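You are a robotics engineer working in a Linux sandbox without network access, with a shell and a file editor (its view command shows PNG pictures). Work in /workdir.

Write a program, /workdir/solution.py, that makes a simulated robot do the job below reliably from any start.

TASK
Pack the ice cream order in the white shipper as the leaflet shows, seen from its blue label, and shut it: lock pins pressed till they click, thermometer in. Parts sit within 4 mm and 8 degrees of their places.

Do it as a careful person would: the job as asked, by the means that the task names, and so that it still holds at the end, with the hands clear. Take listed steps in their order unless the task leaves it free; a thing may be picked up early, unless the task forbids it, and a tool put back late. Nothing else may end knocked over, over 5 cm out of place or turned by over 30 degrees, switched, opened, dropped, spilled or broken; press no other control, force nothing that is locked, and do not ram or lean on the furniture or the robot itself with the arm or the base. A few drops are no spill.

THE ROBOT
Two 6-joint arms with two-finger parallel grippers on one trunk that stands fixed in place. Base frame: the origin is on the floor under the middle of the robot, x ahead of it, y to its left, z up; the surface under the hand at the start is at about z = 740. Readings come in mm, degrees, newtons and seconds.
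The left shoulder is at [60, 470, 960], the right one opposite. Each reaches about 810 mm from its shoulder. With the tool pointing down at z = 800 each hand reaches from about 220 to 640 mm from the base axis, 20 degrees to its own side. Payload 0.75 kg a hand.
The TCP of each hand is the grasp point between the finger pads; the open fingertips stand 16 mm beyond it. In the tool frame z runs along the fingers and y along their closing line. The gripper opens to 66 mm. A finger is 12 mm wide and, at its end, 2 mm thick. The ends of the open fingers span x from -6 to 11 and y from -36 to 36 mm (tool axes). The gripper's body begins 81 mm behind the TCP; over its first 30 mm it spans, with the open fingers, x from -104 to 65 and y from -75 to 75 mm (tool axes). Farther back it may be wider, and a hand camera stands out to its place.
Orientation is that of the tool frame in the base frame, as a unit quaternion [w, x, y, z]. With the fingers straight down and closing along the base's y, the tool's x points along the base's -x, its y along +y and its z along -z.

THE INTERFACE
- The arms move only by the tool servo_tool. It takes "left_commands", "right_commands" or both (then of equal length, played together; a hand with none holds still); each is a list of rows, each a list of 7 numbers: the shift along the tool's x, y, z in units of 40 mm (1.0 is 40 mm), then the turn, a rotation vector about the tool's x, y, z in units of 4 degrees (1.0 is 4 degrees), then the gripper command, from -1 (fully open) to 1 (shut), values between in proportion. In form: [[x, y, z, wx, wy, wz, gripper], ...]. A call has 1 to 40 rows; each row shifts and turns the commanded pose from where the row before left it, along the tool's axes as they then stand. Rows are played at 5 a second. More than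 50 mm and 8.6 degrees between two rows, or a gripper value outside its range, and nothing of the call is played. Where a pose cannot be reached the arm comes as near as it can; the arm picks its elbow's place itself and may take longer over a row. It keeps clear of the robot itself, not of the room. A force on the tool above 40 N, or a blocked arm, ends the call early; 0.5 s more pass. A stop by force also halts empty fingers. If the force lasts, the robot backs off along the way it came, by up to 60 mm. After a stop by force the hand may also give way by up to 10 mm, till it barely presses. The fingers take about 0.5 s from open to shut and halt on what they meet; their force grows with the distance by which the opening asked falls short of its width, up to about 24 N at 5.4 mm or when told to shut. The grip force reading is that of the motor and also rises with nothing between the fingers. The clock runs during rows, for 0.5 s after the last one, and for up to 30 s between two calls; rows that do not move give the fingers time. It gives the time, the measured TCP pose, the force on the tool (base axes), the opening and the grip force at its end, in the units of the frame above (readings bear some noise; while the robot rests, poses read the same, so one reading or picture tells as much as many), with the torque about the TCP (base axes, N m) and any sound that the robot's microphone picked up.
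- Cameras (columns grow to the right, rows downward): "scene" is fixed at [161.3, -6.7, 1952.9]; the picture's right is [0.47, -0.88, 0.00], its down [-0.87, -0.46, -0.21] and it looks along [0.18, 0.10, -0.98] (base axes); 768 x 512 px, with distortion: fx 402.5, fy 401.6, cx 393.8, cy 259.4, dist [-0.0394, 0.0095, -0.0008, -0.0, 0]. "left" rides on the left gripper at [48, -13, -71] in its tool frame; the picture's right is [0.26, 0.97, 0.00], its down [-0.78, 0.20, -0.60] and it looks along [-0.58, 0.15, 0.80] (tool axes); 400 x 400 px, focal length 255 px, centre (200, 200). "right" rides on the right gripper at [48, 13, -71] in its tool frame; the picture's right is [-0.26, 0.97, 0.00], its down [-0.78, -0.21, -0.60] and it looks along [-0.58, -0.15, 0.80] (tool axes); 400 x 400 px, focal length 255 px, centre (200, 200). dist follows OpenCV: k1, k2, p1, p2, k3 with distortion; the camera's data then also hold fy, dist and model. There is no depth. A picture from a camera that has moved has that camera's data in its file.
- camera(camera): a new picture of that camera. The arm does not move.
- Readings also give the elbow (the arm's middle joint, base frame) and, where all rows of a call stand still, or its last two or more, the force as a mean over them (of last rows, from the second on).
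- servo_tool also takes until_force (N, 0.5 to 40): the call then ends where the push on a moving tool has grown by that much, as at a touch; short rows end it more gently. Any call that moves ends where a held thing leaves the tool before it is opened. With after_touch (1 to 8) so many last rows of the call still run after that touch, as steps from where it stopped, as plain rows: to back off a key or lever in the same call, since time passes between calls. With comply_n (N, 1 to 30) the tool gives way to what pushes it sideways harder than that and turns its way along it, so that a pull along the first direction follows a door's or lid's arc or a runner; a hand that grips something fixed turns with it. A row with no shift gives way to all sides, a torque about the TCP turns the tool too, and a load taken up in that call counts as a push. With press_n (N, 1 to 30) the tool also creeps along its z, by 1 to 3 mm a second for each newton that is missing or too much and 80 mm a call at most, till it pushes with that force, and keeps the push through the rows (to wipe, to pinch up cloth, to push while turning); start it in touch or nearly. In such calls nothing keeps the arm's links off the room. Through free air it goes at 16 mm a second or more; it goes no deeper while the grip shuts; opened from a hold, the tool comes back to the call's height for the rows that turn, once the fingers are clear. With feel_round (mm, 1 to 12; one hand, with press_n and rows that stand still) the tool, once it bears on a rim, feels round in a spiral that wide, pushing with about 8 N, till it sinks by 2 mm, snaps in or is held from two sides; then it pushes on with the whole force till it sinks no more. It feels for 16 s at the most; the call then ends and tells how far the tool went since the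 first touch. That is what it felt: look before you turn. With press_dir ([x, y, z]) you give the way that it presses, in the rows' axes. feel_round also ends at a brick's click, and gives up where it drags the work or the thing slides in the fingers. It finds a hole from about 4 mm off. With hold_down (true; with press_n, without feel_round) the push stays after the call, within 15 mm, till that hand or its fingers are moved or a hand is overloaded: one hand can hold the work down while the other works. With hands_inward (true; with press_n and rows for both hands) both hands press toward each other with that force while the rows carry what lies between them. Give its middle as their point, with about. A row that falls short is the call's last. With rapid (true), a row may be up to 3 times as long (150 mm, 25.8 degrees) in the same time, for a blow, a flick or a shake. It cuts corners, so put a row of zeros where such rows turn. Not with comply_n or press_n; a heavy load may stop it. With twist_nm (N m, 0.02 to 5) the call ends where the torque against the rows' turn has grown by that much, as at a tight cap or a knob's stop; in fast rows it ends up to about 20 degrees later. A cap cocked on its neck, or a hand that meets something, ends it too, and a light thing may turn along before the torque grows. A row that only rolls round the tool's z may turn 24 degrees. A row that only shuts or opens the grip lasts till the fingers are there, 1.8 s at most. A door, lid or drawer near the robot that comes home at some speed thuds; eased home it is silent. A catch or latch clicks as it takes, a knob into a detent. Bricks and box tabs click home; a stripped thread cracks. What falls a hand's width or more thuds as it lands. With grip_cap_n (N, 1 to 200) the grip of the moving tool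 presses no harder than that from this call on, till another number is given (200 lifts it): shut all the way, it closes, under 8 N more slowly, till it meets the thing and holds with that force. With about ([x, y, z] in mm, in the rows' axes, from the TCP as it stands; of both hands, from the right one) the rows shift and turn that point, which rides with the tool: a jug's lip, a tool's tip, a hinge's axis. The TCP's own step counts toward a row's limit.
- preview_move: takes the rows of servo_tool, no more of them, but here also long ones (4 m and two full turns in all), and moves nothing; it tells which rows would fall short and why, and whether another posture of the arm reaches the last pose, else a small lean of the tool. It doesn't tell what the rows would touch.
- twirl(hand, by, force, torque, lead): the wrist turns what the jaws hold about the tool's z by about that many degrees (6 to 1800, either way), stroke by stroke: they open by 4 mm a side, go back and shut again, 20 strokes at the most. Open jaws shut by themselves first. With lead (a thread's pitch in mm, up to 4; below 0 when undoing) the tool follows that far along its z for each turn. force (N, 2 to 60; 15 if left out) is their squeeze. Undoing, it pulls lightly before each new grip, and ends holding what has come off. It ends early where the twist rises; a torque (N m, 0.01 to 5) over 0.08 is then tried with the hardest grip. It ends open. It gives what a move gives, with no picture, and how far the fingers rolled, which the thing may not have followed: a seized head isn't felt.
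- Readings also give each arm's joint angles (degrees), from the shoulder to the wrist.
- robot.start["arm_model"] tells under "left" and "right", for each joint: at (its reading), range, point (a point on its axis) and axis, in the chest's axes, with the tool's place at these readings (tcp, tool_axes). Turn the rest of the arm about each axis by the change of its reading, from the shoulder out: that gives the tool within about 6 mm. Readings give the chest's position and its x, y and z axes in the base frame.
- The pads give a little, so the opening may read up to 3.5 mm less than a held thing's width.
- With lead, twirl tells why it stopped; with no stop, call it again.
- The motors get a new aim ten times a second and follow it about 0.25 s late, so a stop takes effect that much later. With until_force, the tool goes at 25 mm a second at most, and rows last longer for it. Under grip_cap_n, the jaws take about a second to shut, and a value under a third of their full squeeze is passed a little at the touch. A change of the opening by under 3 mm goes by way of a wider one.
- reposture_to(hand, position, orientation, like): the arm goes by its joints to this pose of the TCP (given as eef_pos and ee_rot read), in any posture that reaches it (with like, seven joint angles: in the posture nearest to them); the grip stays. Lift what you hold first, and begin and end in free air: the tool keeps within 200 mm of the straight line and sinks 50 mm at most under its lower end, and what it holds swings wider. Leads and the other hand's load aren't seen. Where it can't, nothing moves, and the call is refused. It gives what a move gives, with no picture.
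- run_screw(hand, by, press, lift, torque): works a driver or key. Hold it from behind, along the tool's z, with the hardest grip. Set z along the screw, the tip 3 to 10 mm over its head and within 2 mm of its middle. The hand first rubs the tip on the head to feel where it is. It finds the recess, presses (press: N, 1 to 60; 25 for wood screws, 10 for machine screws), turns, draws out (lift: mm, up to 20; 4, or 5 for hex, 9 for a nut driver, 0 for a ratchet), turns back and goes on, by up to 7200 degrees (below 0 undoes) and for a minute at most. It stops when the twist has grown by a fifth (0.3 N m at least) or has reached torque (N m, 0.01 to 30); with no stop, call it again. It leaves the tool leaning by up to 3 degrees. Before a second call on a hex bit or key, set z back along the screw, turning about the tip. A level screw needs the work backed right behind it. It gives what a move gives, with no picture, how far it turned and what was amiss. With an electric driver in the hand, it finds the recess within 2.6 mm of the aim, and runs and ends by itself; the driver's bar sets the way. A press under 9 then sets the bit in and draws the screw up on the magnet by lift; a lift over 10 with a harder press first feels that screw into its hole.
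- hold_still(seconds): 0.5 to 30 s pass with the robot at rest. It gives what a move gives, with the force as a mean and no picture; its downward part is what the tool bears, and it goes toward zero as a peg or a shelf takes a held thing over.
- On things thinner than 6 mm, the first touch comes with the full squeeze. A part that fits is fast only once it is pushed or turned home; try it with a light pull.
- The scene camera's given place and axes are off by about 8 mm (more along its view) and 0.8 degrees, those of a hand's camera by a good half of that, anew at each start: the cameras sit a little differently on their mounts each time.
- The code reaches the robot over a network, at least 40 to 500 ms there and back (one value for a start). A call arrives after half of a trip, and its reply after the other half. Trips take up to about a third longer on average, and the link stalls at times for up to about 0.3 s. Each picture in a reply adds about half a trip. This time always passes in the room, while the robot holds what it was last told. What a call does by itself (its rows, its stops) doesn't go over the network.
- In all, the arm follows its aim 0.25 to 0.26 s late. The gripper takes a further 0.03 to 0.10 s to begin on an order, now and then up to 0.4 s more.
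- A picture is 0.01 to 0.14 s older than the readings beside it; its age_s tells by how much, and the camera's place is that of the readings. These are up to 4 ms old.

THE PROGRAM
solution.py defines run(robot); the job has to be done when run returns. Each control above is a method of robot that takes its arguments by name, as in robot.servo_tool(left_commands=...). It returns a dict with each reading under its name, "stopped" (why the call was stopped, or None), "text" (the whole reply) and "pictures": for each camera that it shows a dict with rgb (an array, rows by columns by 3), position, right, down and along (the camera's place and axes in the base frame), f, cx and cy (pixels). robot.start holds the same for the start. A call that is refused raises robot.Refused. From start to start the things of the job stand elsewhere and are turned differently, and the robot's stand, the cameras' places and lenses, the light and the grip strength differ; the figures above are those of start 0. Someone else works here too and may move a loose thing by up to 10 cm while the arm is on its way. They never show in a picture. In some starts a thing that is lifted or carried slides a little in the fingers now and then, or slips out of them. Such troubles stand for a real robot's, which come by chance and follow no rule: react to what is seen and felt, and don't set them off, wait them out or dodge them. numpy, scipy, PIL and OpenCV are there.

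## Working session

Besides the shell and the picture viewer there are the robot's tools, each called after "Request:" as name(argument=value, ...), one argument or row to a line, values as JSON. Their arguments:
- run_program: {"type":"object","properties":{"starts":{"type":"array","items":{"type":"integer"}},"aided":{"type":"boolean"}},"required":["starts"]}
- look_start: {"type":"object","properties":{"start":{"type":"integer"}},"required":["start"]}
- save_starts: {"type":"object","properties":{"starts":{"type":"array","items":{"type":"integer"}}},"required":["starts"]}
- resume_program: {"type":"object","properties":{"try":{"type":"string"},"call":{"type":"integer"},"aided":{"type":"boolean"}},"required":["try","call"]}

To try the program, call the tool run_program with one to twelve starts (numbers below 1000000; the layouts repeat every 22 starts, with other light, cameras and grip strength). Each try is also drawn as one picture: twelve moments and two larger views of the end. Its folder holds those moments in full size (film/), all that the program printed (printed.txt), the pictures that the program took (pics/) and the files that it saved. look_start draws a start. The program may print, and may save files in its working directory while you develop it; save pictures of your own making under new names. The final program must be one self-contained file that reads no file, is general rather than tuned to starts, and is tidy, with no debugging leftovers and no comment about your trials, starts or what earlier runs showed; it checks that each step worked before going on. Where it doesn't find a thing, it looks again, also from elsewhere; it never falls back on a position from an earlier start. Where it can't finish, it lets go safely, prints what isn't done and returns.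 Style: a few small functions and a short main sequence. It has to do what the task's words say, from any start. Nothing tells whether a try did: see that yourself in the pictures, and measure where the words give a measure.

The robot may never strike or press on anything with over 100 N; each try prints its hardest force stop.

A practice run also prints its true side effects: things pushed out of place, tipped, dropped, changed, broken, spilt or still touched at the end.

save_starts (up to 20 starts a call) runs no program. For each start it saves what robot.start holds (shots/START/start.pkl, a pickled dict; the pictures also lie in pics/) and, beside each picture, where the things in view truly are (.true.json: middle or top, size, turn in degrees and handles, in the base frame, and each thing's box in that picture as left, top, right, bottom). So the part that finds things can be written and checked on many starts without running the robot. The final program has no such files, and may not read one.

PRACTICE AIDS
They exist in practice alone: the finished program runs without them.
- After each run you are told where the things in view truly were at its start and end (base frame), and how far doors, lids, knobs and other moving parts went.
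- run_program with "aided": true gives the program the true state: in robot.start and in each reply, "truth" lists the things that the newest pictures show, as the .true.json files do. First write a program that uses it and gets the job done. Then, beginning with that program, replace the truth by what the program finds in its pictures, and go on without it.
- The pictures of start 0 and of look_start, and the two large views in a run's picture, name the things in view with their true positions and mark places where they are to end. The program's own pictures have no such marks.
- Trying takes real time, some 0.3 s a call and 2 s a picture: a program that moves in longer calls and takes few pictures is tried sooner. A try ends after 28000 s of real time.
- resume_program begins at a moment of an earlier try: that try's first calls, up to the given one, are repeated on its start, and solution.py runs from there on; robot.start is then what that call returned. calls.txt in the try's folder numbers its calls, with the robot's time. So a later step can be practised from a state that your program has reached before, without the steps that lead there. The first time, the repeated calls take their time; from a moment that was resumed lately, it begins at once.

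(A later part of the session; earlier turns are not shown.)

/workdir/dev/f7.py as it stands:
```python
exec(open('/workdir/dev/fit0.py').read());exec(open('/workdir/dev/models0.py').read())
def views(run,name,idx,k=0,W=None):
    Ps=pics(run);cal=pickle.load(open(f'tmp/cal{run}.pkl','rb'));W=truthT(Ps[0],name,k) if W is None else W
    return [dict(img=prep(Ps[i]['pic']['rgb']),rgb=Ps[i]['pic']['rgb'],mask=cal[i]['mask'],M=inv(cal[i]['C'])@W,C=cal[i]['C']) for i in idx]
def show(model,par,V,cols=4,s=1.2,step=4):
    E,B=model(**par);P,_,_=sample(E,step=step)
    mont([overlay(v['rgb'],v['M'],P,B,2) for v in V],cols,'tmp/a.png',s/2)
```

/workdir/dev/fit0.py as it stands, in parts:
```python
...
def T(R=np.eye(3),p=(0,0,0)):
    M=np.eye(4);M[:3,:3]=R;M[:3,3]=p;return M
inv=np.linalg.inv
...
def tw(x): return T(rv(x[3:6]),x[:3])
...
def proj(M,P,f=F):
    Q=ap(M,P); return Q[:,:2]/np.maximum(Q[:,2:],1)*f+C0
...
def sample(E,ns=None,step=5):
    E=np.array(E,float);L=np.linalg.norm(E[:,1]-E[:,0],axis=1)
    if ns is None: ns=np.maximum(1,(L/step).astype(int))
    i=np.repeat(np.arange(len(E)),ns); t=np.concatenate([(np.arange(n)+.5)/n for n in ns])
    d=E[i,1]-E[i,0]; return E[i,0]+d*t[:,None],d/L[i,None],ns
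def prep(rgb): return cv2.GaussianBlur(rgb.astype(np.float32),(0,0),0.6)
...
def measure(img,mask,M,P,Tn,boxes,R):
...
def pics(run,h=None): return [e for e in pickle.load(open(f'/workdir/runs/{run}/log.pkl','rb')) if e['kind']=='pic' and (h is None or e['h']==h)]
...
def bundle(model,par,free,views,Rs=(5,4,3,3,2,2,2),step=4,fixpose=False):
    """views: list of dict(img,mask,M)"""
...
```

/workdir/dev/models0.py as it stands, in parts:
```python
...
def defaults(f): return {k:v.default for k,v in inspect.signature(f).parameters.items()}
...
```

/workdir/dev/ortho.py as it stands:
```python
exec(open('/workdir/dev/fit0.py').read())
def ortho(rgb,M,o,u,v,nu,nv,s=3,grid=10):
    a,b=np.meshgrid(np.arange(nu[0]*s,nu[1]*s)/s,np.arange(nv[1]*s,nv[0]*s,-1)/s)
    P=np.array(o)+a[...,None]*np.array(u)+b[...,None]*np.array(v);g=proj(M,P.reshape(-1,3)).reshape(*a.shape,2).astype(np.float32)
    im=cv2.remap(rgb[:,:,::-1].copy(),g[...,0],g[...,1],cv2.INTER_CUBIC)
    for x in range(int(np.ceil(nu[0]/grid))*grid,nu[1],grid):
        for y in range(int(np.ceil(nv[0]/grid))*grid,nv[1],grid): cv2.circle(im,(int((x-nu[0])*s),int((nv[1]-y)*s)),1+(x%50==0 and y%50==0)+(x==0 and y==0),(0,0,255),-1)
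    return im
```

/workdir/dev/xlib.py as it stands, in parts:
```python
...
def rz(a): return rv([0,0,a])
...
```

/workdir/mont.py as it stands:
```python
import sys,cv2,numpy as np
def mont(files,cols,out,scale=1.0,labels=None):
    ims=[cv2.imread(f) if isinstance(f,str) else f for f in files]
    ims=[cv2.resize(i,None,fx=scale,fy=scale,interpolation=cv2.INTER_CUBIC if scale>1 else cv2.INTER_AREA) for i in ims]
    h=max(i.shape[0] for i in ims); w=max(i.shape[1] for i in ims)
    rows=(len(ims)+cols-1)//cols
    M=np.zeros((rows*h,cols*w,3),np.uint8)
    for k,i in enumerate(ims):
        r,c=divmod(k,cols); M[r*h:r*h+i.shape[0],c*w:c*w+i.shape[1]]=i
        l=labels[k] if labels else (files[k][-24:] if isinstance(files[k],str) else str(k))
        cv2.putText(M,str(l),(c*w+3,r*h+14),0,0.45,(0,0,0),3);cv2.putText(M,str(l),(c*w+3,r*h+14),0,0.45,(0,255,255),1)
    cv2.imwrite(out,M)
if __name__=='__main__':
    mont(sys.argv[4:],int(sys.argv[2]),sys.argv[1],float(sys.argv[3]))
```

View /workdir/tmp/b.png

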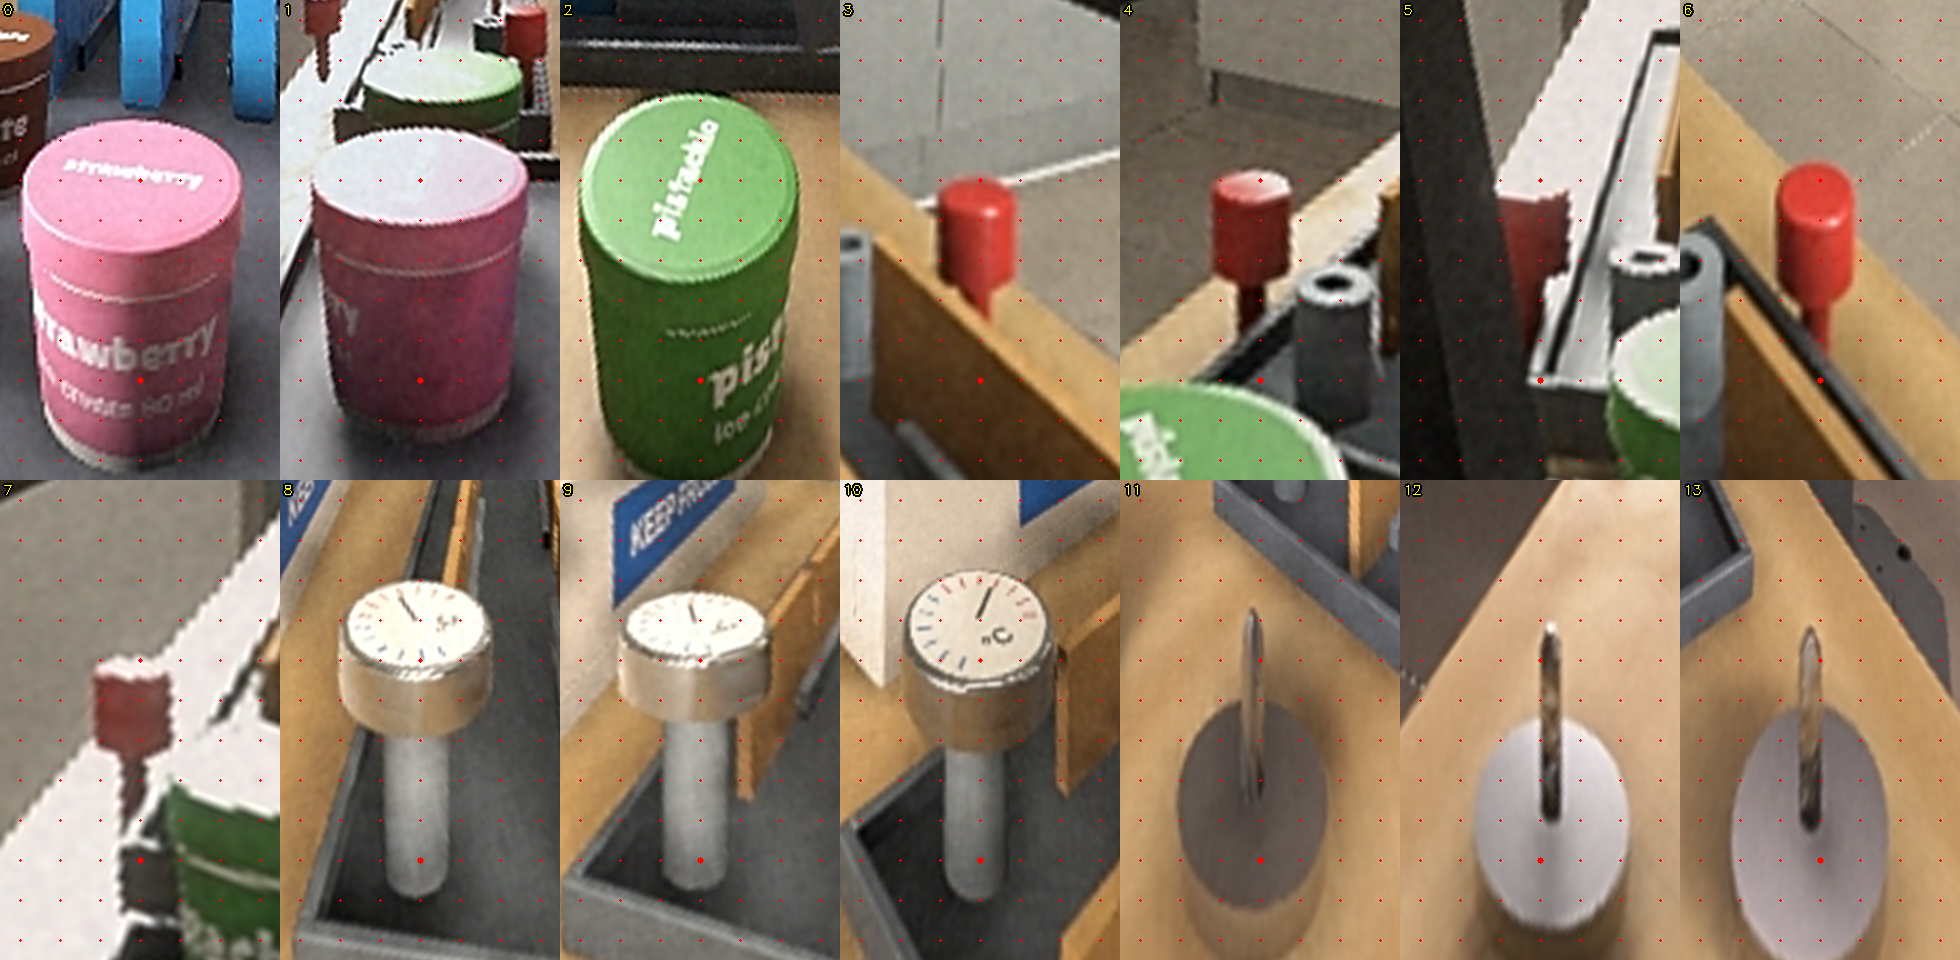

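View /workdir/tmp/a.png

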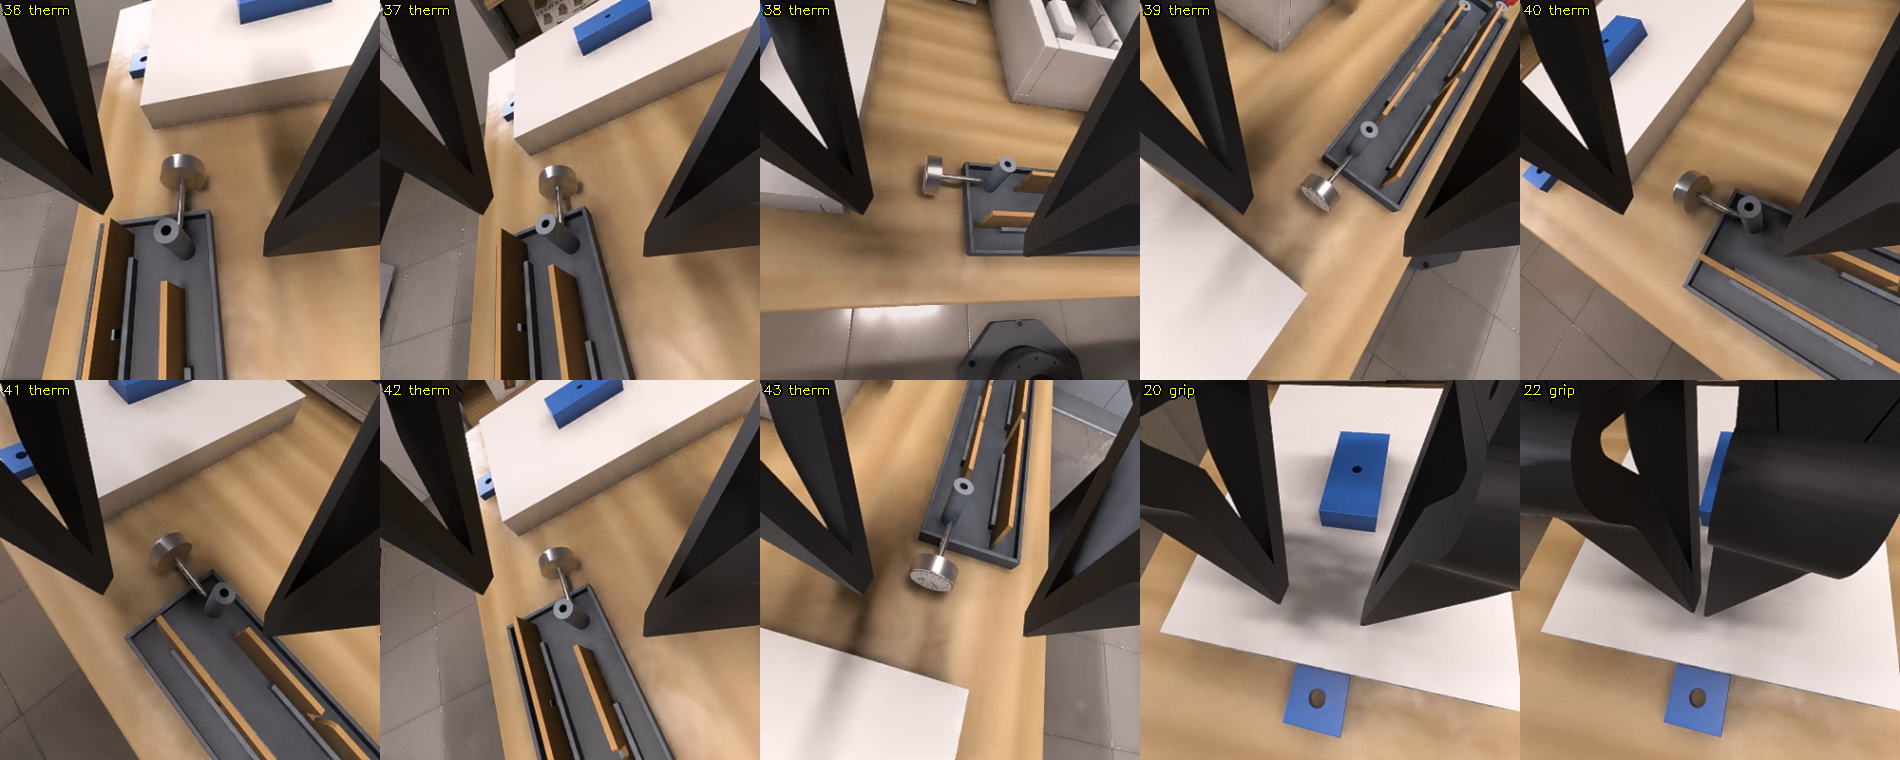

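```bash
cd /workdir
cat > dev/t.py <<'E'
exec(open('/workdir/dev/f7.py').read());exec(open('/workdir/dev/ortho.py').read())
V=[]
for run in('008_start8','008_start15','008_start17'):
    Ps=pics(run);cal=pickle.load(open(f'tmp/cal{run}.pkl','rb'))
    for i in [10,14,19,20,21,22,23,45,50,62,63,64,65,66]:
        e=Ps[i];w=e['r'][e['h']+'_grip_width']
        for s in(1,-1):
            V.append(dict(img=prep(e['pic']['rgb']),rgb=e['pic']['rgb'],mask=np.zeros((400,400),bool),M=inv(cal[i]['mount'])@T(np.diag([1,s,1]),[0,s*w/2,0]),w=w,s=s,h=e['h'],run=run,i=i))
pickle.dump(V,open('tmp/fing.pkl','wb'))
def fin(xf=-1.2,xn=8.5,zt=14.7,sf=-.25,sn=.1,t0=2,st=.45,yi=0,si=0):
    return [((xf,yi,zt),(xf+sf*45,yi+si*45,zt-45)),((xf,yi,zt),(xn,yi,zt)),((xn,t0,zt),(xn+sn*35,t0+st*35,zt-35))],[]
U=[v for v in V if inv(v['M'])[1,3]<-8]
par=defaults(fin);par=bundle(fin,par,list(par),U,Rs=(14,12,10,8,8,6,6,5,5),fixpose=True,step=2)
for v in V: v['rgb']=(255*(v['rgb']/255.)**.5).astype(np.uint8)
show(fin,par,[V[i] for i in(0,1,6,7,28,29,70,71)],step=2,s=1.1)
E
python dev/t.py
```

```text
xf=-1.84(0.03) xn=8.40(0.03) zt=16.90(0.05) sf=-0.36(0.00) sn=0.21(0.00) t0=0.92(0.11) st=0.43(0.01) yi=0.21(0.02) si=0.10(0.00) med 0.6194749027490616
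```

View /workdir/tmp/a.png

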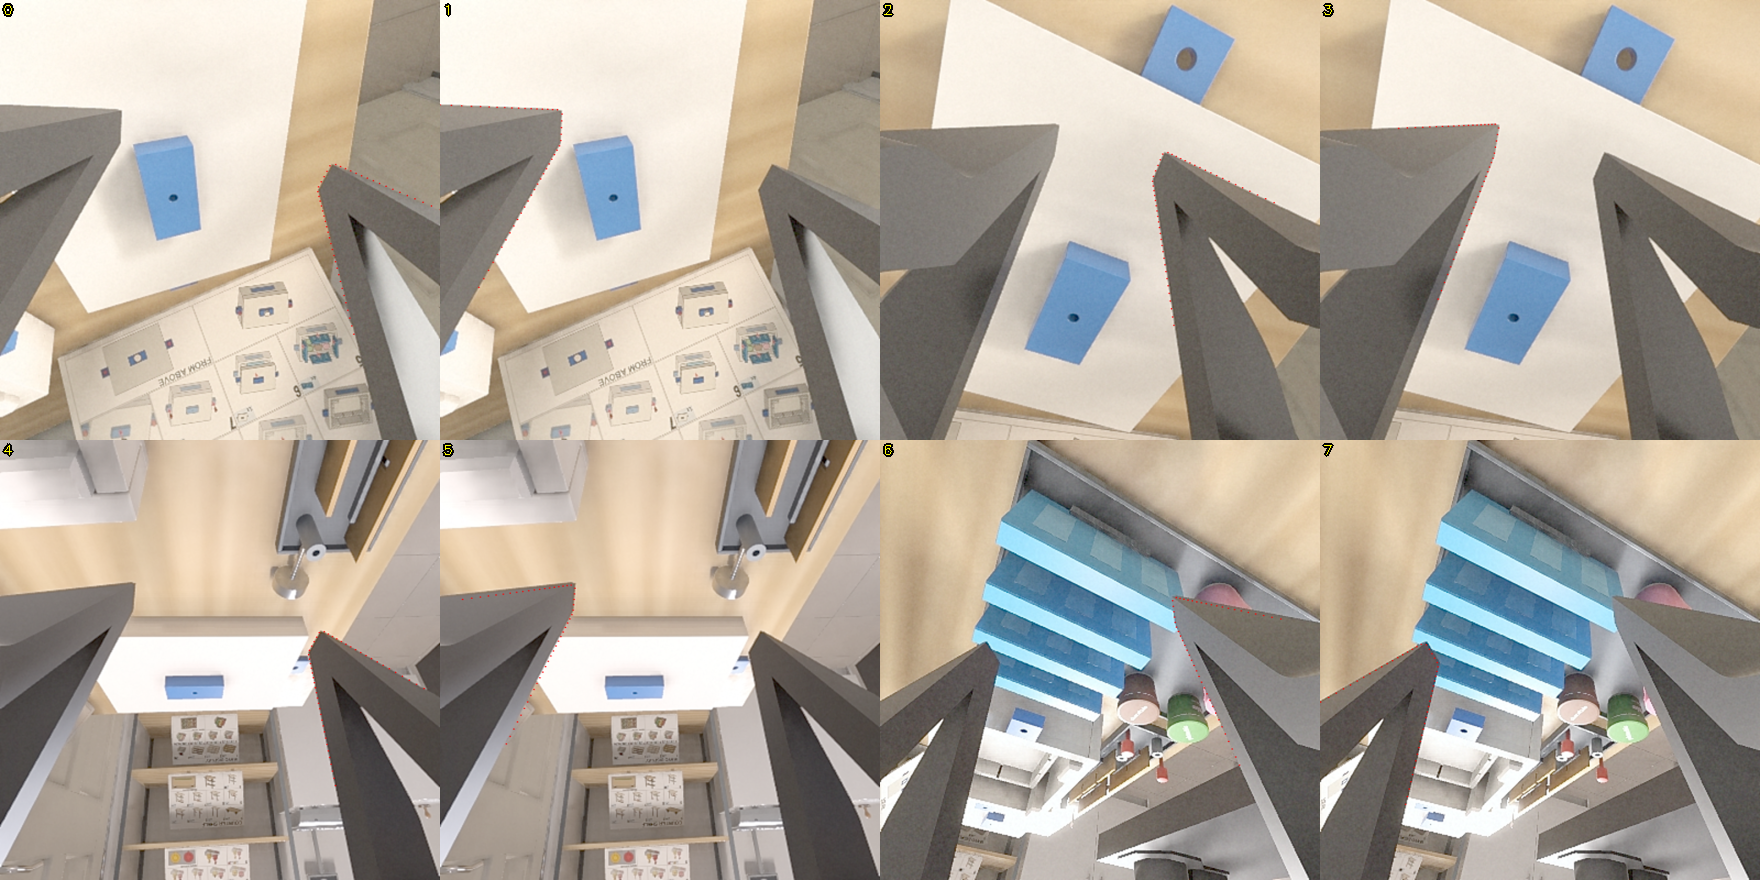

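```bash
cd /workdir; cat > dev/t.py <<'E'
exec(open('/workdir/dev/f7.py').read());exec(open('/workdir/dev/ortho.py').read())
V=pickle.load(open('tmp/fing.pkl','rb'))
def fin(xf=-1.84,xn=8.4,zt=16.5,sf=-.36,sn=.21,t0=1,st=.43,yi=0.2,si=0.1,zn=0):
    return [((xf,yi,zt),(xf+sf*55,yi+si*55,zt-55)),((xf+1,yi,zt),(7.4,yi,zt+zn)),((xn,t0,zt),(xn+sn*40,t0+st*40,zt-40))],[]
U=[v for v in V if inv(v['M'])[1,3]<-13]
keys=sorted({(v['run'],v['h']) for v in U});par=defaults(fin);n=len(par)
x=np.r_[list(par.values()),np.zeros(7*len(keys))];ns=np.array([22,10,18])
def Mv(x,v):
    d=x[n+7*keys.index((v['run'],v['h'])):][:7];Fg=T(np.diag([1,v['s'],1]),[0,v['s']*v['w']/2,0])
    return tw(d[:6])@v['M']@inv(Fg)@T(rz(d[6]))@Fg
sd=np.r_[np.ones(n)*5,np.tile([.3,.3,.3,.08,.08,.08,.3],len(keys))];x0=x.copy()
for R in(8,6,4,3,2):
    P,Tn,_=sample(fin(*x[:n])[0],ns);ms=[measure(v['img'],v['mask'],Mv(x,v),P,Tn,[],R) for v in U]
    def f(x):
        P,_,_=sample(fin(*x[:n])[0],ns)
        return np.concatenate([((proj(Mv(x,v),P[i])-q)*nn).sum(1)*np.sqrt(w) for v,(i,q,nn,w,d) in zip(U,ms)]+[(x-x0)/sd*.1]*100)
    s=least_squares(f,x,loss='cauchy',f_scale=R/4,max_nfev=12);x=s.x
print(dict(zip(par,x[:n].round(3).tolist())),np.median(abs(s.fun[:-100*len(x)])));print(x[n:].reshape(-1,7))
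for v in V: v['M']=Mv(x,v)
pickle.dump(V,open('tmp/fing2.pkl','wb'))
for v in V: v['rgb']=(255*(v['rgb']/255.)**.5).astype(np.uint8)
U=sorted(V,key=lambda v:inv(v['M'])[1,3])
ims=[ortho(v['rgb'],v['M'],(0,3,0),(1,0,0),(0,0,-1),(-50,50),(-25,75),s=3) for v in U[0:24:4]]
U=[v for v in V if v['w']<20]
ims+=[ortho(v['rgb'],v['M'],(20,0,0),(0,1,0),(0,0,-1),(-30,70),(-25,75),s=3) for v in U[0:24:4]]
mont(ims,6,'tmp/a.png',1)
E
python dev/t.py
cat > dev/t2.py <<'E'
import cv2,sys
sys.path.insert(0,'/workdir')
from mont import mont
mont([cv2.imread(f'shots/{i}/pics/000_scene.png') for i in range(1,40,2)],5,'tmp/b.png',.5,[str(i) for i in range(1,40,2)])
E
python dev/t2.py
```

```text
{'xf': -1.309, 'xn': 8.624, 'zt': 15.92, 'sf': -0.359, 'sn': 0.204, 't0': 1.532, 'st': 0.435, 'yi': -0.054, 'si': 0.1, 'zn': 0.037} 0.09155785474999903
[[ 0.06 -0.5   0.06 -0.   -0.04  0.02  0.72]
 [ 0.26  0.01 -0.13  0.02  0.03  0.03  0.25]
 [ 0.02  0.37 -0.53 -0.03 -0.04 -0.02  0.11]
 [ 0.31 -0.69  0.73  0.06  0.1   0.04 -0.1 ]
 [ 0.12  0.2  -0.14  0.03 -0.05 -0.02  0.22]
 [ 0.49  0.31 -0.04  0.01  0.05  0.03  0.24]]
```

View /workdir/tmp/a.png

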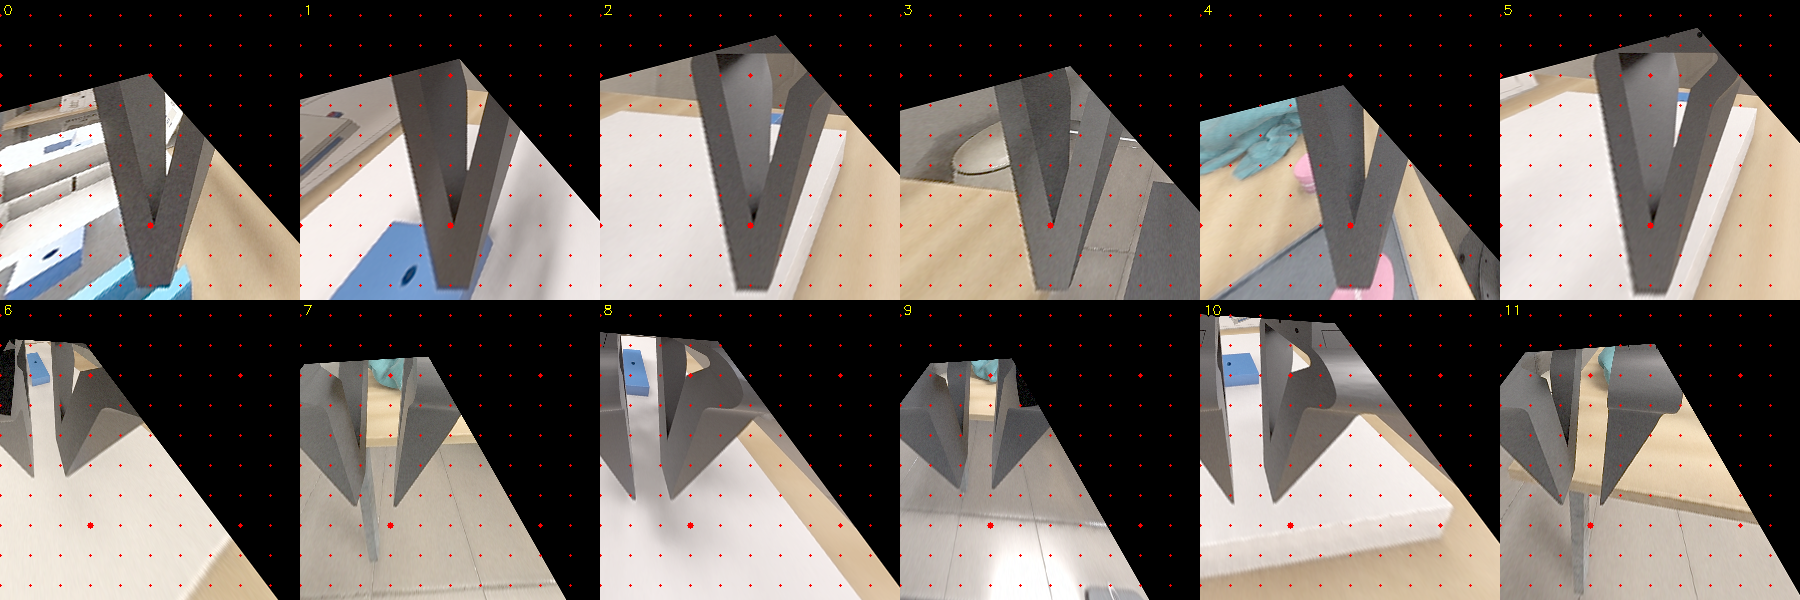

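View /workdir/tmp/b.png

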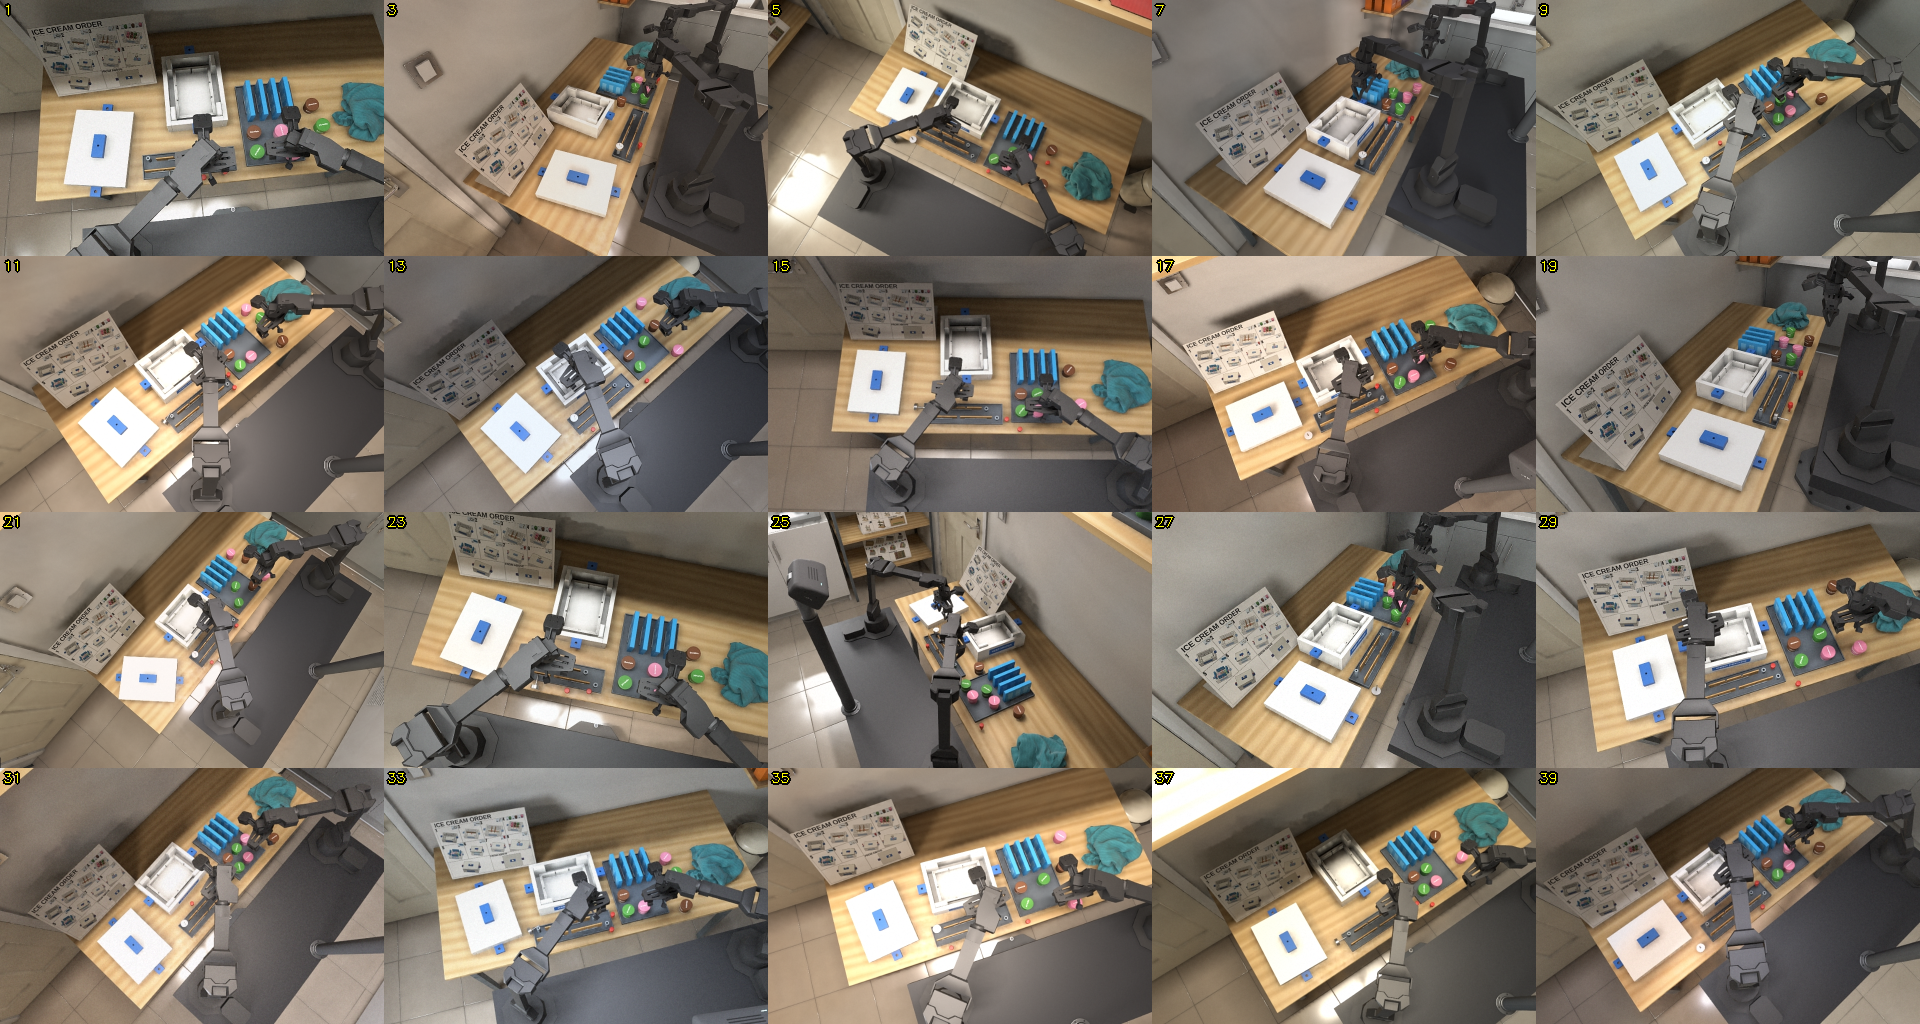

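```bash
cd /workdir
mkdir -p src; cat > src/a_geometry.py <<'E'
"""Packs the ice cream order into the shipper and shuts it.

One Kalman filter holds the errors of both arms and all cameras and the pose of every thing.
It is fed by fitting the things' known edges to the pictures. Each part is fetched, measured
in the hand, set into its seat and checked there. Lengths are in mm and angles in degrees.
"""
import itertools
from dataclasses import dataclass, field

import cv2
import numpy as np
from numpy.linalg import inv, norm
from scipy.spatial.transform import Rotation

# ---------------------------------------------------------------- geometry

X, Y, Z = range(3)
BOTH = (1, -1)
TABLE = 740.0
RANDOM = np.random.default_rng(0)


class Trouble(Exception):
    """A step did not work out."""


def at(x=0.0, y=0.0, z=0.0):
    """The pose, or poses, of a shift."""
    shift = np.stack(np.broadcast_arrays(x, y, z), -1)
    pose = np.zeros(shift.shape[:-1] + (4, 4)) + np.eye(4)
    pose[..., :3, 3] = shift
    return pose


def about(axis, angle):
    """The pose, or poses, of a turn about a coordinate axis."""
    angle, i, j = np.radians(angle), (axis + 1) % 3, (axis + 2) % 3
    pose = np.zeros(np.shape(angle) + (4, 4)) + np.eye(4)
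    pose[..., i, i] = pose[..., j, j] = np.cos(angle)
    pose[..., j, i], pose[..., i, j] = np.sin(angle), -np.sin(angle)
    return pose


def to_pose(step):
    """The pose of a shift and a rotation vector."""
    pose = at(*step[:3])
    pose[:3, :3] = cv2.Rodrigues(np.radians(step[3:]))[0]
    return pose


def to_step(pose):
    turn = Rotation.from_matrix(pose[..., :3, :3]).as_rotvec(degrees=True)
    return np.concatenate([pose[..., :3, 3], turn], -1)


def carry(pose, points):
    """Points given in a frame, or in each of many frames, as seen from outside it."""
    moved = np.asarray(points, float) @ np.swapaxes(pose[..., :3, :3], -1, -2)
    return moved + (pose[..., None, :3, 3] if np.ndim(points) > 1 else pose[..., :3, 3])


def unit(vectors):
    return vectors / np.maximum(norm(vectors, axis=-1, keepdims=True), 1e-9)


def between(start, end, stride, swing=4.0):
    """Poses along the straight way after start, up to and with end."""
    step = to_step(inv(start) @ end)
    count = int(max(norm(step[:3]) / stride, norm(step[3:]) / swing)) + 1
    return np.array([start @ to_pose(step * (k + 1) / count) for k in range(count)])


def grid(*axes):
    """All combinations of the values, one in each row."""
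    return np.stack(np.meshgrid(*axes, indexing="ij"), -1).reshape(-1, len(axes)).astype(float)


# ---------------------------------------------------------------- the arms' kinematics

SHOULDER = np.array([60.0, 470.0, 960.0])
ELBOW, FOREARM, HAND = np.array([59.55, 0.0, 300.0]), 300.0, 199.7
JOINT_AXES = (Z, Y, Y, Z, Y, Z)
JOINT_LOW = np.array([-170, -90, 22, -150, 10, -172])
JOINT_HIGH = np.array([170, 68, 165, 150, 123, 172])


def link_frames(side, joints):
    """The frame after each joint; the last is the tool's. side is 1 on the left, else -1."""
    q = np.moveaxis(np.asarray(joints, float), -1, 0)
    steps = (at(*SHOULDER * [1, side, 1]) @ about(Z, -side * q[0]), about(Y, q[1]),
             at(*ELBOW) @ about(Y, q[2]), about(Z, -side * q[3]),
             at(z=FOREARM) @ about(Y, q[4]), about(Z, -side * q[5]) @ at(z=HAND))
    return list(itertools.accumulate(steps, np.matmul))


def tool_pose(side, joints):
    return link_frames(side, joints)[-1]


def solve_joints(side, poses):
    """Joint angles for tool poses, elbow up; NaN where a pose is too far."""
    wrist = carry(poses, [0, 0, -HAND]) - SHOULDER * [1, side, 1]
    x, y, z = np.moveaxis(wrist, -1, 0)
    span, upper = norm(wrist, axis=-1), norm(ELBOW)
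    with np.errstate(invalid="ignore"):
        rise = np.arccos((upper ** 2 + span ** 2 - FOREARM ** 2) / (2 * upper * span))
        bend = np.arccos((span ** 2 - upper ** 2 - FOREARM ** 2) / (2 * upper * FOREARM))
    crank = np.arctan2(ELBOW[X], ELBOW[Z])
    waist, shoulder, elbow = np.degrees(
        [np.arctan2(y, x), np.arctan2(np.hypot(x, y), z) - rise - crank, bend + crank])
    rest = about(Y, -shoulder - elbow) @ about(Z, -waist) @ poses
    roll, pitch, spin = np.degrees([np.arctan2(rest[..., Y, Z], rest[..., X, Z]),
                                    np.arccos(np.clip(rest[..., Z, Z], -1, 1)),
                                    np.arctan2(rest[..., Z, Y], -rest[..., Z, X])])
    return np.stack([-side * waist, shoulder, elbow, -side * roll, pitch, -side * spin], -1)


E
cat > src/b_shapes.py <<'E'
# ---------------------------------------------------------------- shapes

class Solid:
    """A convex body between two rings of corners, the lower one first."""

    def __init__(self, low, high, colour=None):
        low, high = np.array(low, float), np.array(high, float)
        self.corners, self.colour = np.vstack([low, high]), colour
        ring = range(len(low))
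        self.faces = [np.array([low[i - 1], low[i], high[i], high[i - 1]]) for i in ring]
        self.faces += [low, high]
        anchors = np.array([face[0] for face in self.faces])
        normals = unit(np.array([np.cross(f[1] - f[0], f[2] - f[1]) for f in self.faces]))
        normals *= np.sign(((anchors - self.corners.mean(0)) * normals).sum(1))[:, None]
        self.planes = np.c_[normals, -(normals * anchors).sum(1)]
        self.edges = [(low[i - 1], low[i], normals[i], normals[-2]) for i in ring]
        self.edges += [(high[i - 1], high[i], normals[i], normals[-1]) for i in ring]
        self.edges += [(low[i], high[i], normals[i], normals[(i + 1) % len(low)]) for i in ring]

    def skin(self, count):
        """Random points of the surface with their normals, and the area each stands for."""
        parts = np.array([(face[0], a - face[0], b - face[0], plane[:3])
                          for face, plane in zip(self.faces, self.planes)
                          for a, b in zip(face[1:], face[2:])])
        areas = norm(np.cross(parts[:, 1], parts[:, 2]), axis=1) / 2
        parts = parts[RANDOM.choice(len(parts), count, p=areas / areas.sum())]
        a, b = np.sort(RANDOM.random((2, count, 1)), 0)
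        return parts[:, 0] + a * parts[:, 1] + (b - a) * parts[:, 2], parts[:, 3], areas.sum() / count


def block(x0, x1, y0, y1, z0, z1, colour=None, bevel=0.0):
    (x0, x1), (y0, y1) = sorted((x0, x1)), sorted((y0, y1))
    return Solid(*([(x0 + b, y0 + b, z), (x1 - b, y0 + b, z), (x1 - b, y1 - b, z), (x0 + b, y1 - b, z)]
                   for z, b in ((z0, 0), (z1, bevel))), colour)


def circle(x, y, z, radius, count=24):
    return carry(at(x, y, z) @ about(Z, np.arange(count) * 360 / count), [radius * 1.005, 0, 0])


def drum(z0, z1, r0, r1, colour=None, x=0, y=0):
    return Solid(circle(x, y, z0, r0), circle(x, y, z1, r1), colour)


def lines(*points, facing=(0, 0, 1)):
    """Edges drawn on a surface."""
    return [(a, b, facing, facing) for a, b in zip(points, points[1:])]


def hole(x, y, z, radius):
    ring = circle(x, y, z, radius)
    return lines(*ring, ring[0])


class Shape:
    """Convex solids and drawn edges, with points spread along the edges and over the skin."""

    def __init__(self, solids, marks=(), outlined=True):
        self.solids = solids
        self.planes = np.vstack([solid.planes for solid in solids]).astype(np.float32)
        self.firsts = np.cumsum([0] + [len(solid.planes) for solid in solids[:-1]])
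        self.corners = np.vstack([solid.corners for solid in solids])
        self.low, self.high = self.corners.min(0), self.corners.max(0)
        self.middle = (self.low + self.high) / 2
        self.radius = norm(self.corners - self.middle, axis=1).max()
        self._spread_edges([edge for solid in solids for edge in solid.edges if outlined], list(marks))
        self._spread_skin()

    def _spread_edges(self, edges, marks):
        drawn = np.arange(len(edges) + len(marks)) >= len(edges)
        edges = np.array(edges + marks, float)
        lengths = norm(edges[:, 1] - edges[:, 0], axis=1)
        counts = np.ceil(lengths / np.clip(self.radius / 40, 1.5, 3)).astype(int)
        along = np.concatenate([(np.arange(n) + 0.5) / n for n in counts])[:, None]
        start, end, one, other = np.moveaxis(np.repeat(edges, counts, 0), 1, 0)
        points, drawn = start + (end - start) * along, np.repeat(drawn, counts)
        left, right, ahead = (self.distance(points + 0.05 * way) < 0
                              for way in (one - other, other - one, one + other))
        sharp = drawn | ((one * other).sum(1) < 0.8)
        real = drawn | ~ahead & ((left == right) | ~sharp)
        self.points, self.tangents = points[real], unit(end - start)[real]
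        self.sides, self.sharp = np.stack([one, other], 1)[real], sharp[real]
        self.lengths = np.repeat(lengths / counts, counts)[real]
        self.ranks = np.arange(real.sum()) * 0.618034 % 1

    def _spread_skin(self):
        parts = [(point, normal, solid.colour or "", area) for solid in self.solids
                 for points, normals, area in [solid.skin(400)]
                 for point, normal, free in zip(points, normals, self.distance(points + normals / 10))
                 if free > 0]
        points, normals, colours, areas = map(np.array, zip(*parts))
        order = np.argsort(RANDOM.exponential(size=len(areas)) / areas)
        chosen = np.concatenate([order[colours[order] == colour][:160] for colour in np.unique(colours)])
        self.skin, self.skin_normals, self.skin_colours = points[chosen], normals[chosen], colours[chosen]

    def distance(self, points):
        """How far points lie outside, at the least; below zero inside."""
        beyond = points @ self.planes[:, :3].T + self.planes[:, 3]
        return np.maximum.reduceat(beyond, self.firsts, -1).min(-1)

    def hides(self, eye, points, margin):
        """Which points the shape, grown by the margin, hides from the eye."""
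        hidden = np.zeros(len(points), bool)
        rays, centre = points - eye, self.middle - eye
        near = centre @ centre - (unit(rays) @ centre) ** 2 < (self.radius + 3) ** 2
        if near.any():
            slope = rays[near].astype(np.float32) @ self.planes[:, :3].T + np.float32(1e-6)
            cut = (margin - self.planes @ np.r_[eye, 1]).astype(np.float32) / slope
            enter = np.maximum.reduceat(np.where(slope < 0, cut, 0), self.firsts, 1)
            leave = np.minimum.reduceat(np.where(slope > 0, cut, 1), self.firsts, 1)
            hidden[near] = (enter < leave).any(1)
        return hidden


def shipper_shape():
    solids = [block(-150, 150, -117, 117, 0, 18, "white"), block(-80, 80, -117.1, -117, 28, 68)]
    marks = []
    for s in BOTH:
        solids += [block(132 * s, 150 * s, -117, 117, 18, 85, "white"),
                   block(-132, 132, 99 * s, 117 * s, 18, 85, "white"),
                   block(99 * s, 111 * s, -78, 78, 18, 46, "white"),
                   block(-99, 99, 66 * s, 78 * s, 18, 46, "white"),
                   block(150 * s, 188 * s, -20, 20, 68, 85, "blue")]
        marks += hole(169 * s, 0, 85, 4.25)
        for t in BOTH:
            solids += [block(77 * s, 132 * s, 78 * t, 99 * t, 18, 92, "white"),
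                       block(77 * s, 132 * s, 78 * t, 99 * t, 92, 97, "white", bevel=3.3)]
            marks += lines((99 * s, 2.6 * t, 20), (99 * s, 2.6 * t, 43), facing=(-s, 0, 0))
            for x in (30.4 * t, 35.6 * t):
                marks += lines((x, 66 * s, 20), (x, 66 * s, 43), facing=(0, -s, 0))
    return Shape(solids, marks)


def lid_shape():
    solids = [block(-150, 150, -117, 117, 0, 36, "white"), block(-45, 45, -22, 22, 36, 56, "blue")]
    solids += [block(150 * s, 188 * s, -20, 20, 0, 12, "blue") for s in BOTH]
    return Shape(solids, hole(0, 0, 56, 3.5) + hole(169, 0, 12, 5.6) + hole(-169, 0, 12, 5.6))


def tray_solids(x0, x1, y0, y1, wall=3.5):
    return [block(x0, x1, y0, y1, 0, 8, "dark"),
            block(x0, x0 + wall, y0, y1, 8, 16.3), block(x1 - wall, x1, y0, y1, 8, 16.3),
            block(x0 + wall, x1 - wall, y0, y0 + wall, 8, 16.3),
            block(x0 + wall, x1 - wall, y1 - wall, y1, 8, 16.3)]


RACK_SLOTS = [at(-20, 22, 8), at(-98, -20, 8), at(58, -20, 8)]
PIN_SOCKETS = [(106, 23, 36), (151, -19, 36)]
DIAL_SOCKET = (-152, 25, 54)
TRAY_SLOTS = [at(83.3, y, 8) for y in (75, 25, -25, -75)]


def rack_shape():
    solids, marks = tray_solids(-180, 180, -47.5, 47.5), []
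    for slot, half in zip(RACK_SLOTS, (60, 50, 50)):
        x, y = slot[:2, 3]
        solids += [block(x - half, x + half, y + 2.5 * s, y + 6.3 * s, 8, 17) for s in BOTH]
    for x, y, top in PIN_SOCKETS + [DIAL_SOCKET]:
        solids.append(drum(8, top, 8, 8, x=x, y=y))
        marks += hole(x, y, top, 3.1 if top == DIAL_SOCKET[Z] else 4.2)
    return Shape(solids, marks)


def divider_shape(half, slots, slotted):
    """A card with slots that run through the given range of heights."""
    cuts = [-half] + [x + 2.6 * s for x in slots for s in (-1, 1)] + [half]
    whole = (20, 40) if slotted[0] == 0 else (0, 20)
    return Shape([block(-half, half, -2, 2, *whole, "card")]
                 + [block(a, b, -2, 2, *slotted, "card") for a, b in zip(cuts[::2], cuts[1::2])])


FINGERTIP = np.array([3.65, 0.0, 15.9])


def finger_shape(s):
    """A finger as it stands in the tool's frame when shut, with the edges its camera sees."""
    def ring(back):
        far, near = -1.31 - 0.359 * back, 8.62 + 0.204 * back
        inner, outer = s * (0.1 * back - 0.05), s * (1.53 + 0.435 * back)
        return [(x, y, FINGERTIP[Z] - back) for x, y in ((far, inner), (near, inner), (near, outer), (far, outer))]

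    marks = lines(ring(55)[0], ring(0)[0], ring(0)[1], facing=(1, 0, 0))
    marks += lines(ring(0)[2], ring(40)[2], facing=(1, 0, 0))
    return Shape([Solid(ring(80), ring(0))], marks, outlined=False)


FINGERS = {s: finger_shape(s) for s in BOTH}
PALM = Shape([block(-104, 65, -75, 75, -135, -81), block(30, 66, -32, 32, -81, -62)])
LINKS = {1: Shape([block(-35, 85, -50, 50, 0, 335)]), 2: Shape([block(-35, 35, -45, 45, -30, 330)]),
         4: Shape([block(-35, 35, -40, 40, -30, 70)])}


E
cat > src/d_belief.py <<'E'
# ---------------------------------------------------------------- what is believed

class Belief:
    """The mean and covariance of everything uncertain."""

    def __init__(self):
        self.mean, self.cov = np.zeros(0), np.zeros((0, 0))

    def add(self, sigmas):
        slot = slice(len(self.mean), len(self.mean) + len(sigmas))
        self.mean, self.cov = np.pad(self.mean, (0, len(sigmas))), np.pad(self.cov, (0, len(sigmas)))
        self.reset(slot, sigmas)
        return slot

    def reset(self, slot, sigmas):
        self.mean[slot] = self.cov[slot] = self.cov[:, slot] = 0
        self.widen(slot, sigmas)

    def widen(self, slot, sigmas, axes=np.eye(6)):
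        self.cov[slot, slot] += axes @ np.diag(np.square(sigmas) + 1e-6) @ axes.T

    def root(self, used):
        """A matrix that turns unit noise into likely changes, as far as they touch the used entries."""
        return np.linalg.solve(np.linalg.cholesky(self.cov[np.ix_(used, used)]), self.cov[used]).T


def turning(pose, axis):
    """The twist, about the base's origin, of a degree's turn about an axis of the pose."""
    (x, y, z), (a, b, c) = pose[:3, 3], np.radians(pose[:3, axis])
    return np.array([y * c - z * b, z * a - x * c, x * b - y * a, a, b, c])


class Body:
    """A frame with an uncertain pose that rides on its parent, if it has one."""

    def __init__(self, belief, parent=None, local=np.eye(4), sigmas=(0,) * 6):
        self.belief, self.parent, self.base = belief, parent, local
        self.slot = belief.add(sigmas)

    @property
    def local(self):
        return self.base @ to_pose(self.belief.mean[self.slot])

    @property
    def pose(self):
        return self.parent.pose @ self.local if self.parent else self.local

    def twists(self):
        """How each entry of the belief moves this body."""
        twists = self.parent.twists() if self.parent else np.zeros((6, len(self.belief.mean)))
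        pose, own = self.pose, twists[:, self.slot]
        own[:3, :3], own[:, 3:] = pose[:3, :3], np.transpose([turning(pose, axis) for axis in (X, Y, Z)])
        return twists

    def put(self, pose, parent=None):
        """Forgets what was known and believes this pose in the base frame."""
        self.parent, self.base = parent, inv(parent.pose) @ pose if parent else pose
        self.belief.reset(self.slot, np.zeros(6))

    def doubt(self, sigmas, frame):
        """Grows less sure of the pose, along and about the axes of the frame."""
        frame, axes = inv(self.pose) @ frame, np.zeros((6, 6))
        axes[:3, :3] = axes[3:, 3:] = frame[:3, :3]
        axes[:3, 3:] = np.transpose([turning(frame, axis)[:3] for axis in (X, Y, Z)])
        self.belief.widen(self.slot, sigmas, axes)


class Thing(Body):
    """A body that can be seen."""

    def __init__(self, belief, name, kind):
        super().__init__(belief)
        self.name, self.kind, self.shape, self.found = name, kind, kind.shape, False

    @property
    def middle(self):
        return carry(self.pose, self.shape.middle)

    def loosen(self, shift, turn, tip=0.0):
        """Allows that the thing has slid and turned on its support, and has tipped."""
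        self.doubt([shift, shift, tip / 2, tip, tip, turn], at(*self.middle))


E
python - <<'E'
import pickle,time
t=time.time()
exec(open('src/a_geometry.py').read());exec(open('src/b_shapes.py').read())
for f in(shipper_shape,lid_shape,rack_shape): s=f();print(len(s.points),len(s.skin),len(s.planes))
print(time.time()-t)
import json
E=[]
for i in range(40):
    r=pickle.load(open(f'shots/{i}/start.pkl','rb'))
    for h,s in(('left',1),('right',-1)):
        q=np.array(r[h+'_joint angles'])[[0,1,3,4,5,6]];E.append(np.r_[tool_pose(s,q)[:3,3]-r[h+'_eef_pos'],solve_joints(s,tool_pose(s,q))-q,r[h+'_eef_pos']])
    T=json.load(open(f'shots/{i}/pics/000_scene.true.json'))['things'];print(T[0]['foot_top_z'][0],end=' ')
np.set_printoptions(precision=2,suppress=True,linewidth=170);print(np.min(E,0),np.max(E,0),sep='\n')
print({k:v for k,v in r['pictures']['scene'].items() if k!='rgb'},{k:v for k,v in r['pictures']['left'].items() if k!='rgb'},list(r))
E
```

```text
2216 480 120
1098 320 24
2468 320 144
0.47209668159484863
740.0 740.0 740.0 740.0 740.0 740.0 740.0 740.0 740.0 740.0 740.0 740.0 740.0 740.0 740.0 740.0 740.0 740.0 740.0 740.0 740.0 740.0 740.0 740.0 740.0 740.0 740.0 740.0 740.0 740.0 740.0 740.0 740.0 740.0 740.0 740.0 740.0 740.0 740.0 740.0 [  -0.59   -0.62   -0.46   -0.     -0.     -0.     -0.     -0.     -0.    259.7  -689.3   964.4 ]
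[   0.42    0.51    0.69    0.      0.      0.      0.      0.      0.    443.5   422.   1107.3 ]
{'position': array([  67.6,  526.2, 1941.4]), 'right': array([-0.63, -0.77,  0.  ]), 'down': array([-0.72,  0.59, -0.36]), 'along': array([ 0.28, -0.23, -0.93]), 'f': 521.8, 'cx': 393.8, 'cy': 259.4, 'fy': 520.7, 'dist': array([-0.04,  0.01, -0.  , -0.  ,  0.  ]), 'model': 'radial', 'age_s': 0.033} {'position': array([ 315. ,  251.9, 1137.6]), 'right': array([-0.25,  0.97,  0.01]), 'down': array([0.78, 0.2 , 0.59]), 'along': array([ 0.57,  0.16, -0.81]), 'f': 254.6, 'cx': 200.0, 'cy': 200.0, 'age_s': 0.046} ['stopped', 'text', 'time', 'left_eef_pos', 'left_ee_rot', 'left_contact_force', 'left_wrist_torque', 'left_grip_width', 'left_finger_force', 'left_joint angles', 'left_elbow', 'right_eef_pos', 'right_ee_rot', 'right_contact_force', 'right_wrist_torque', 'right_grip_width', 'right_finger_force', 'right_joint angles', 'right_elbow', 'chest position', 'chest axes', 'pictures', 'arm_model']
```

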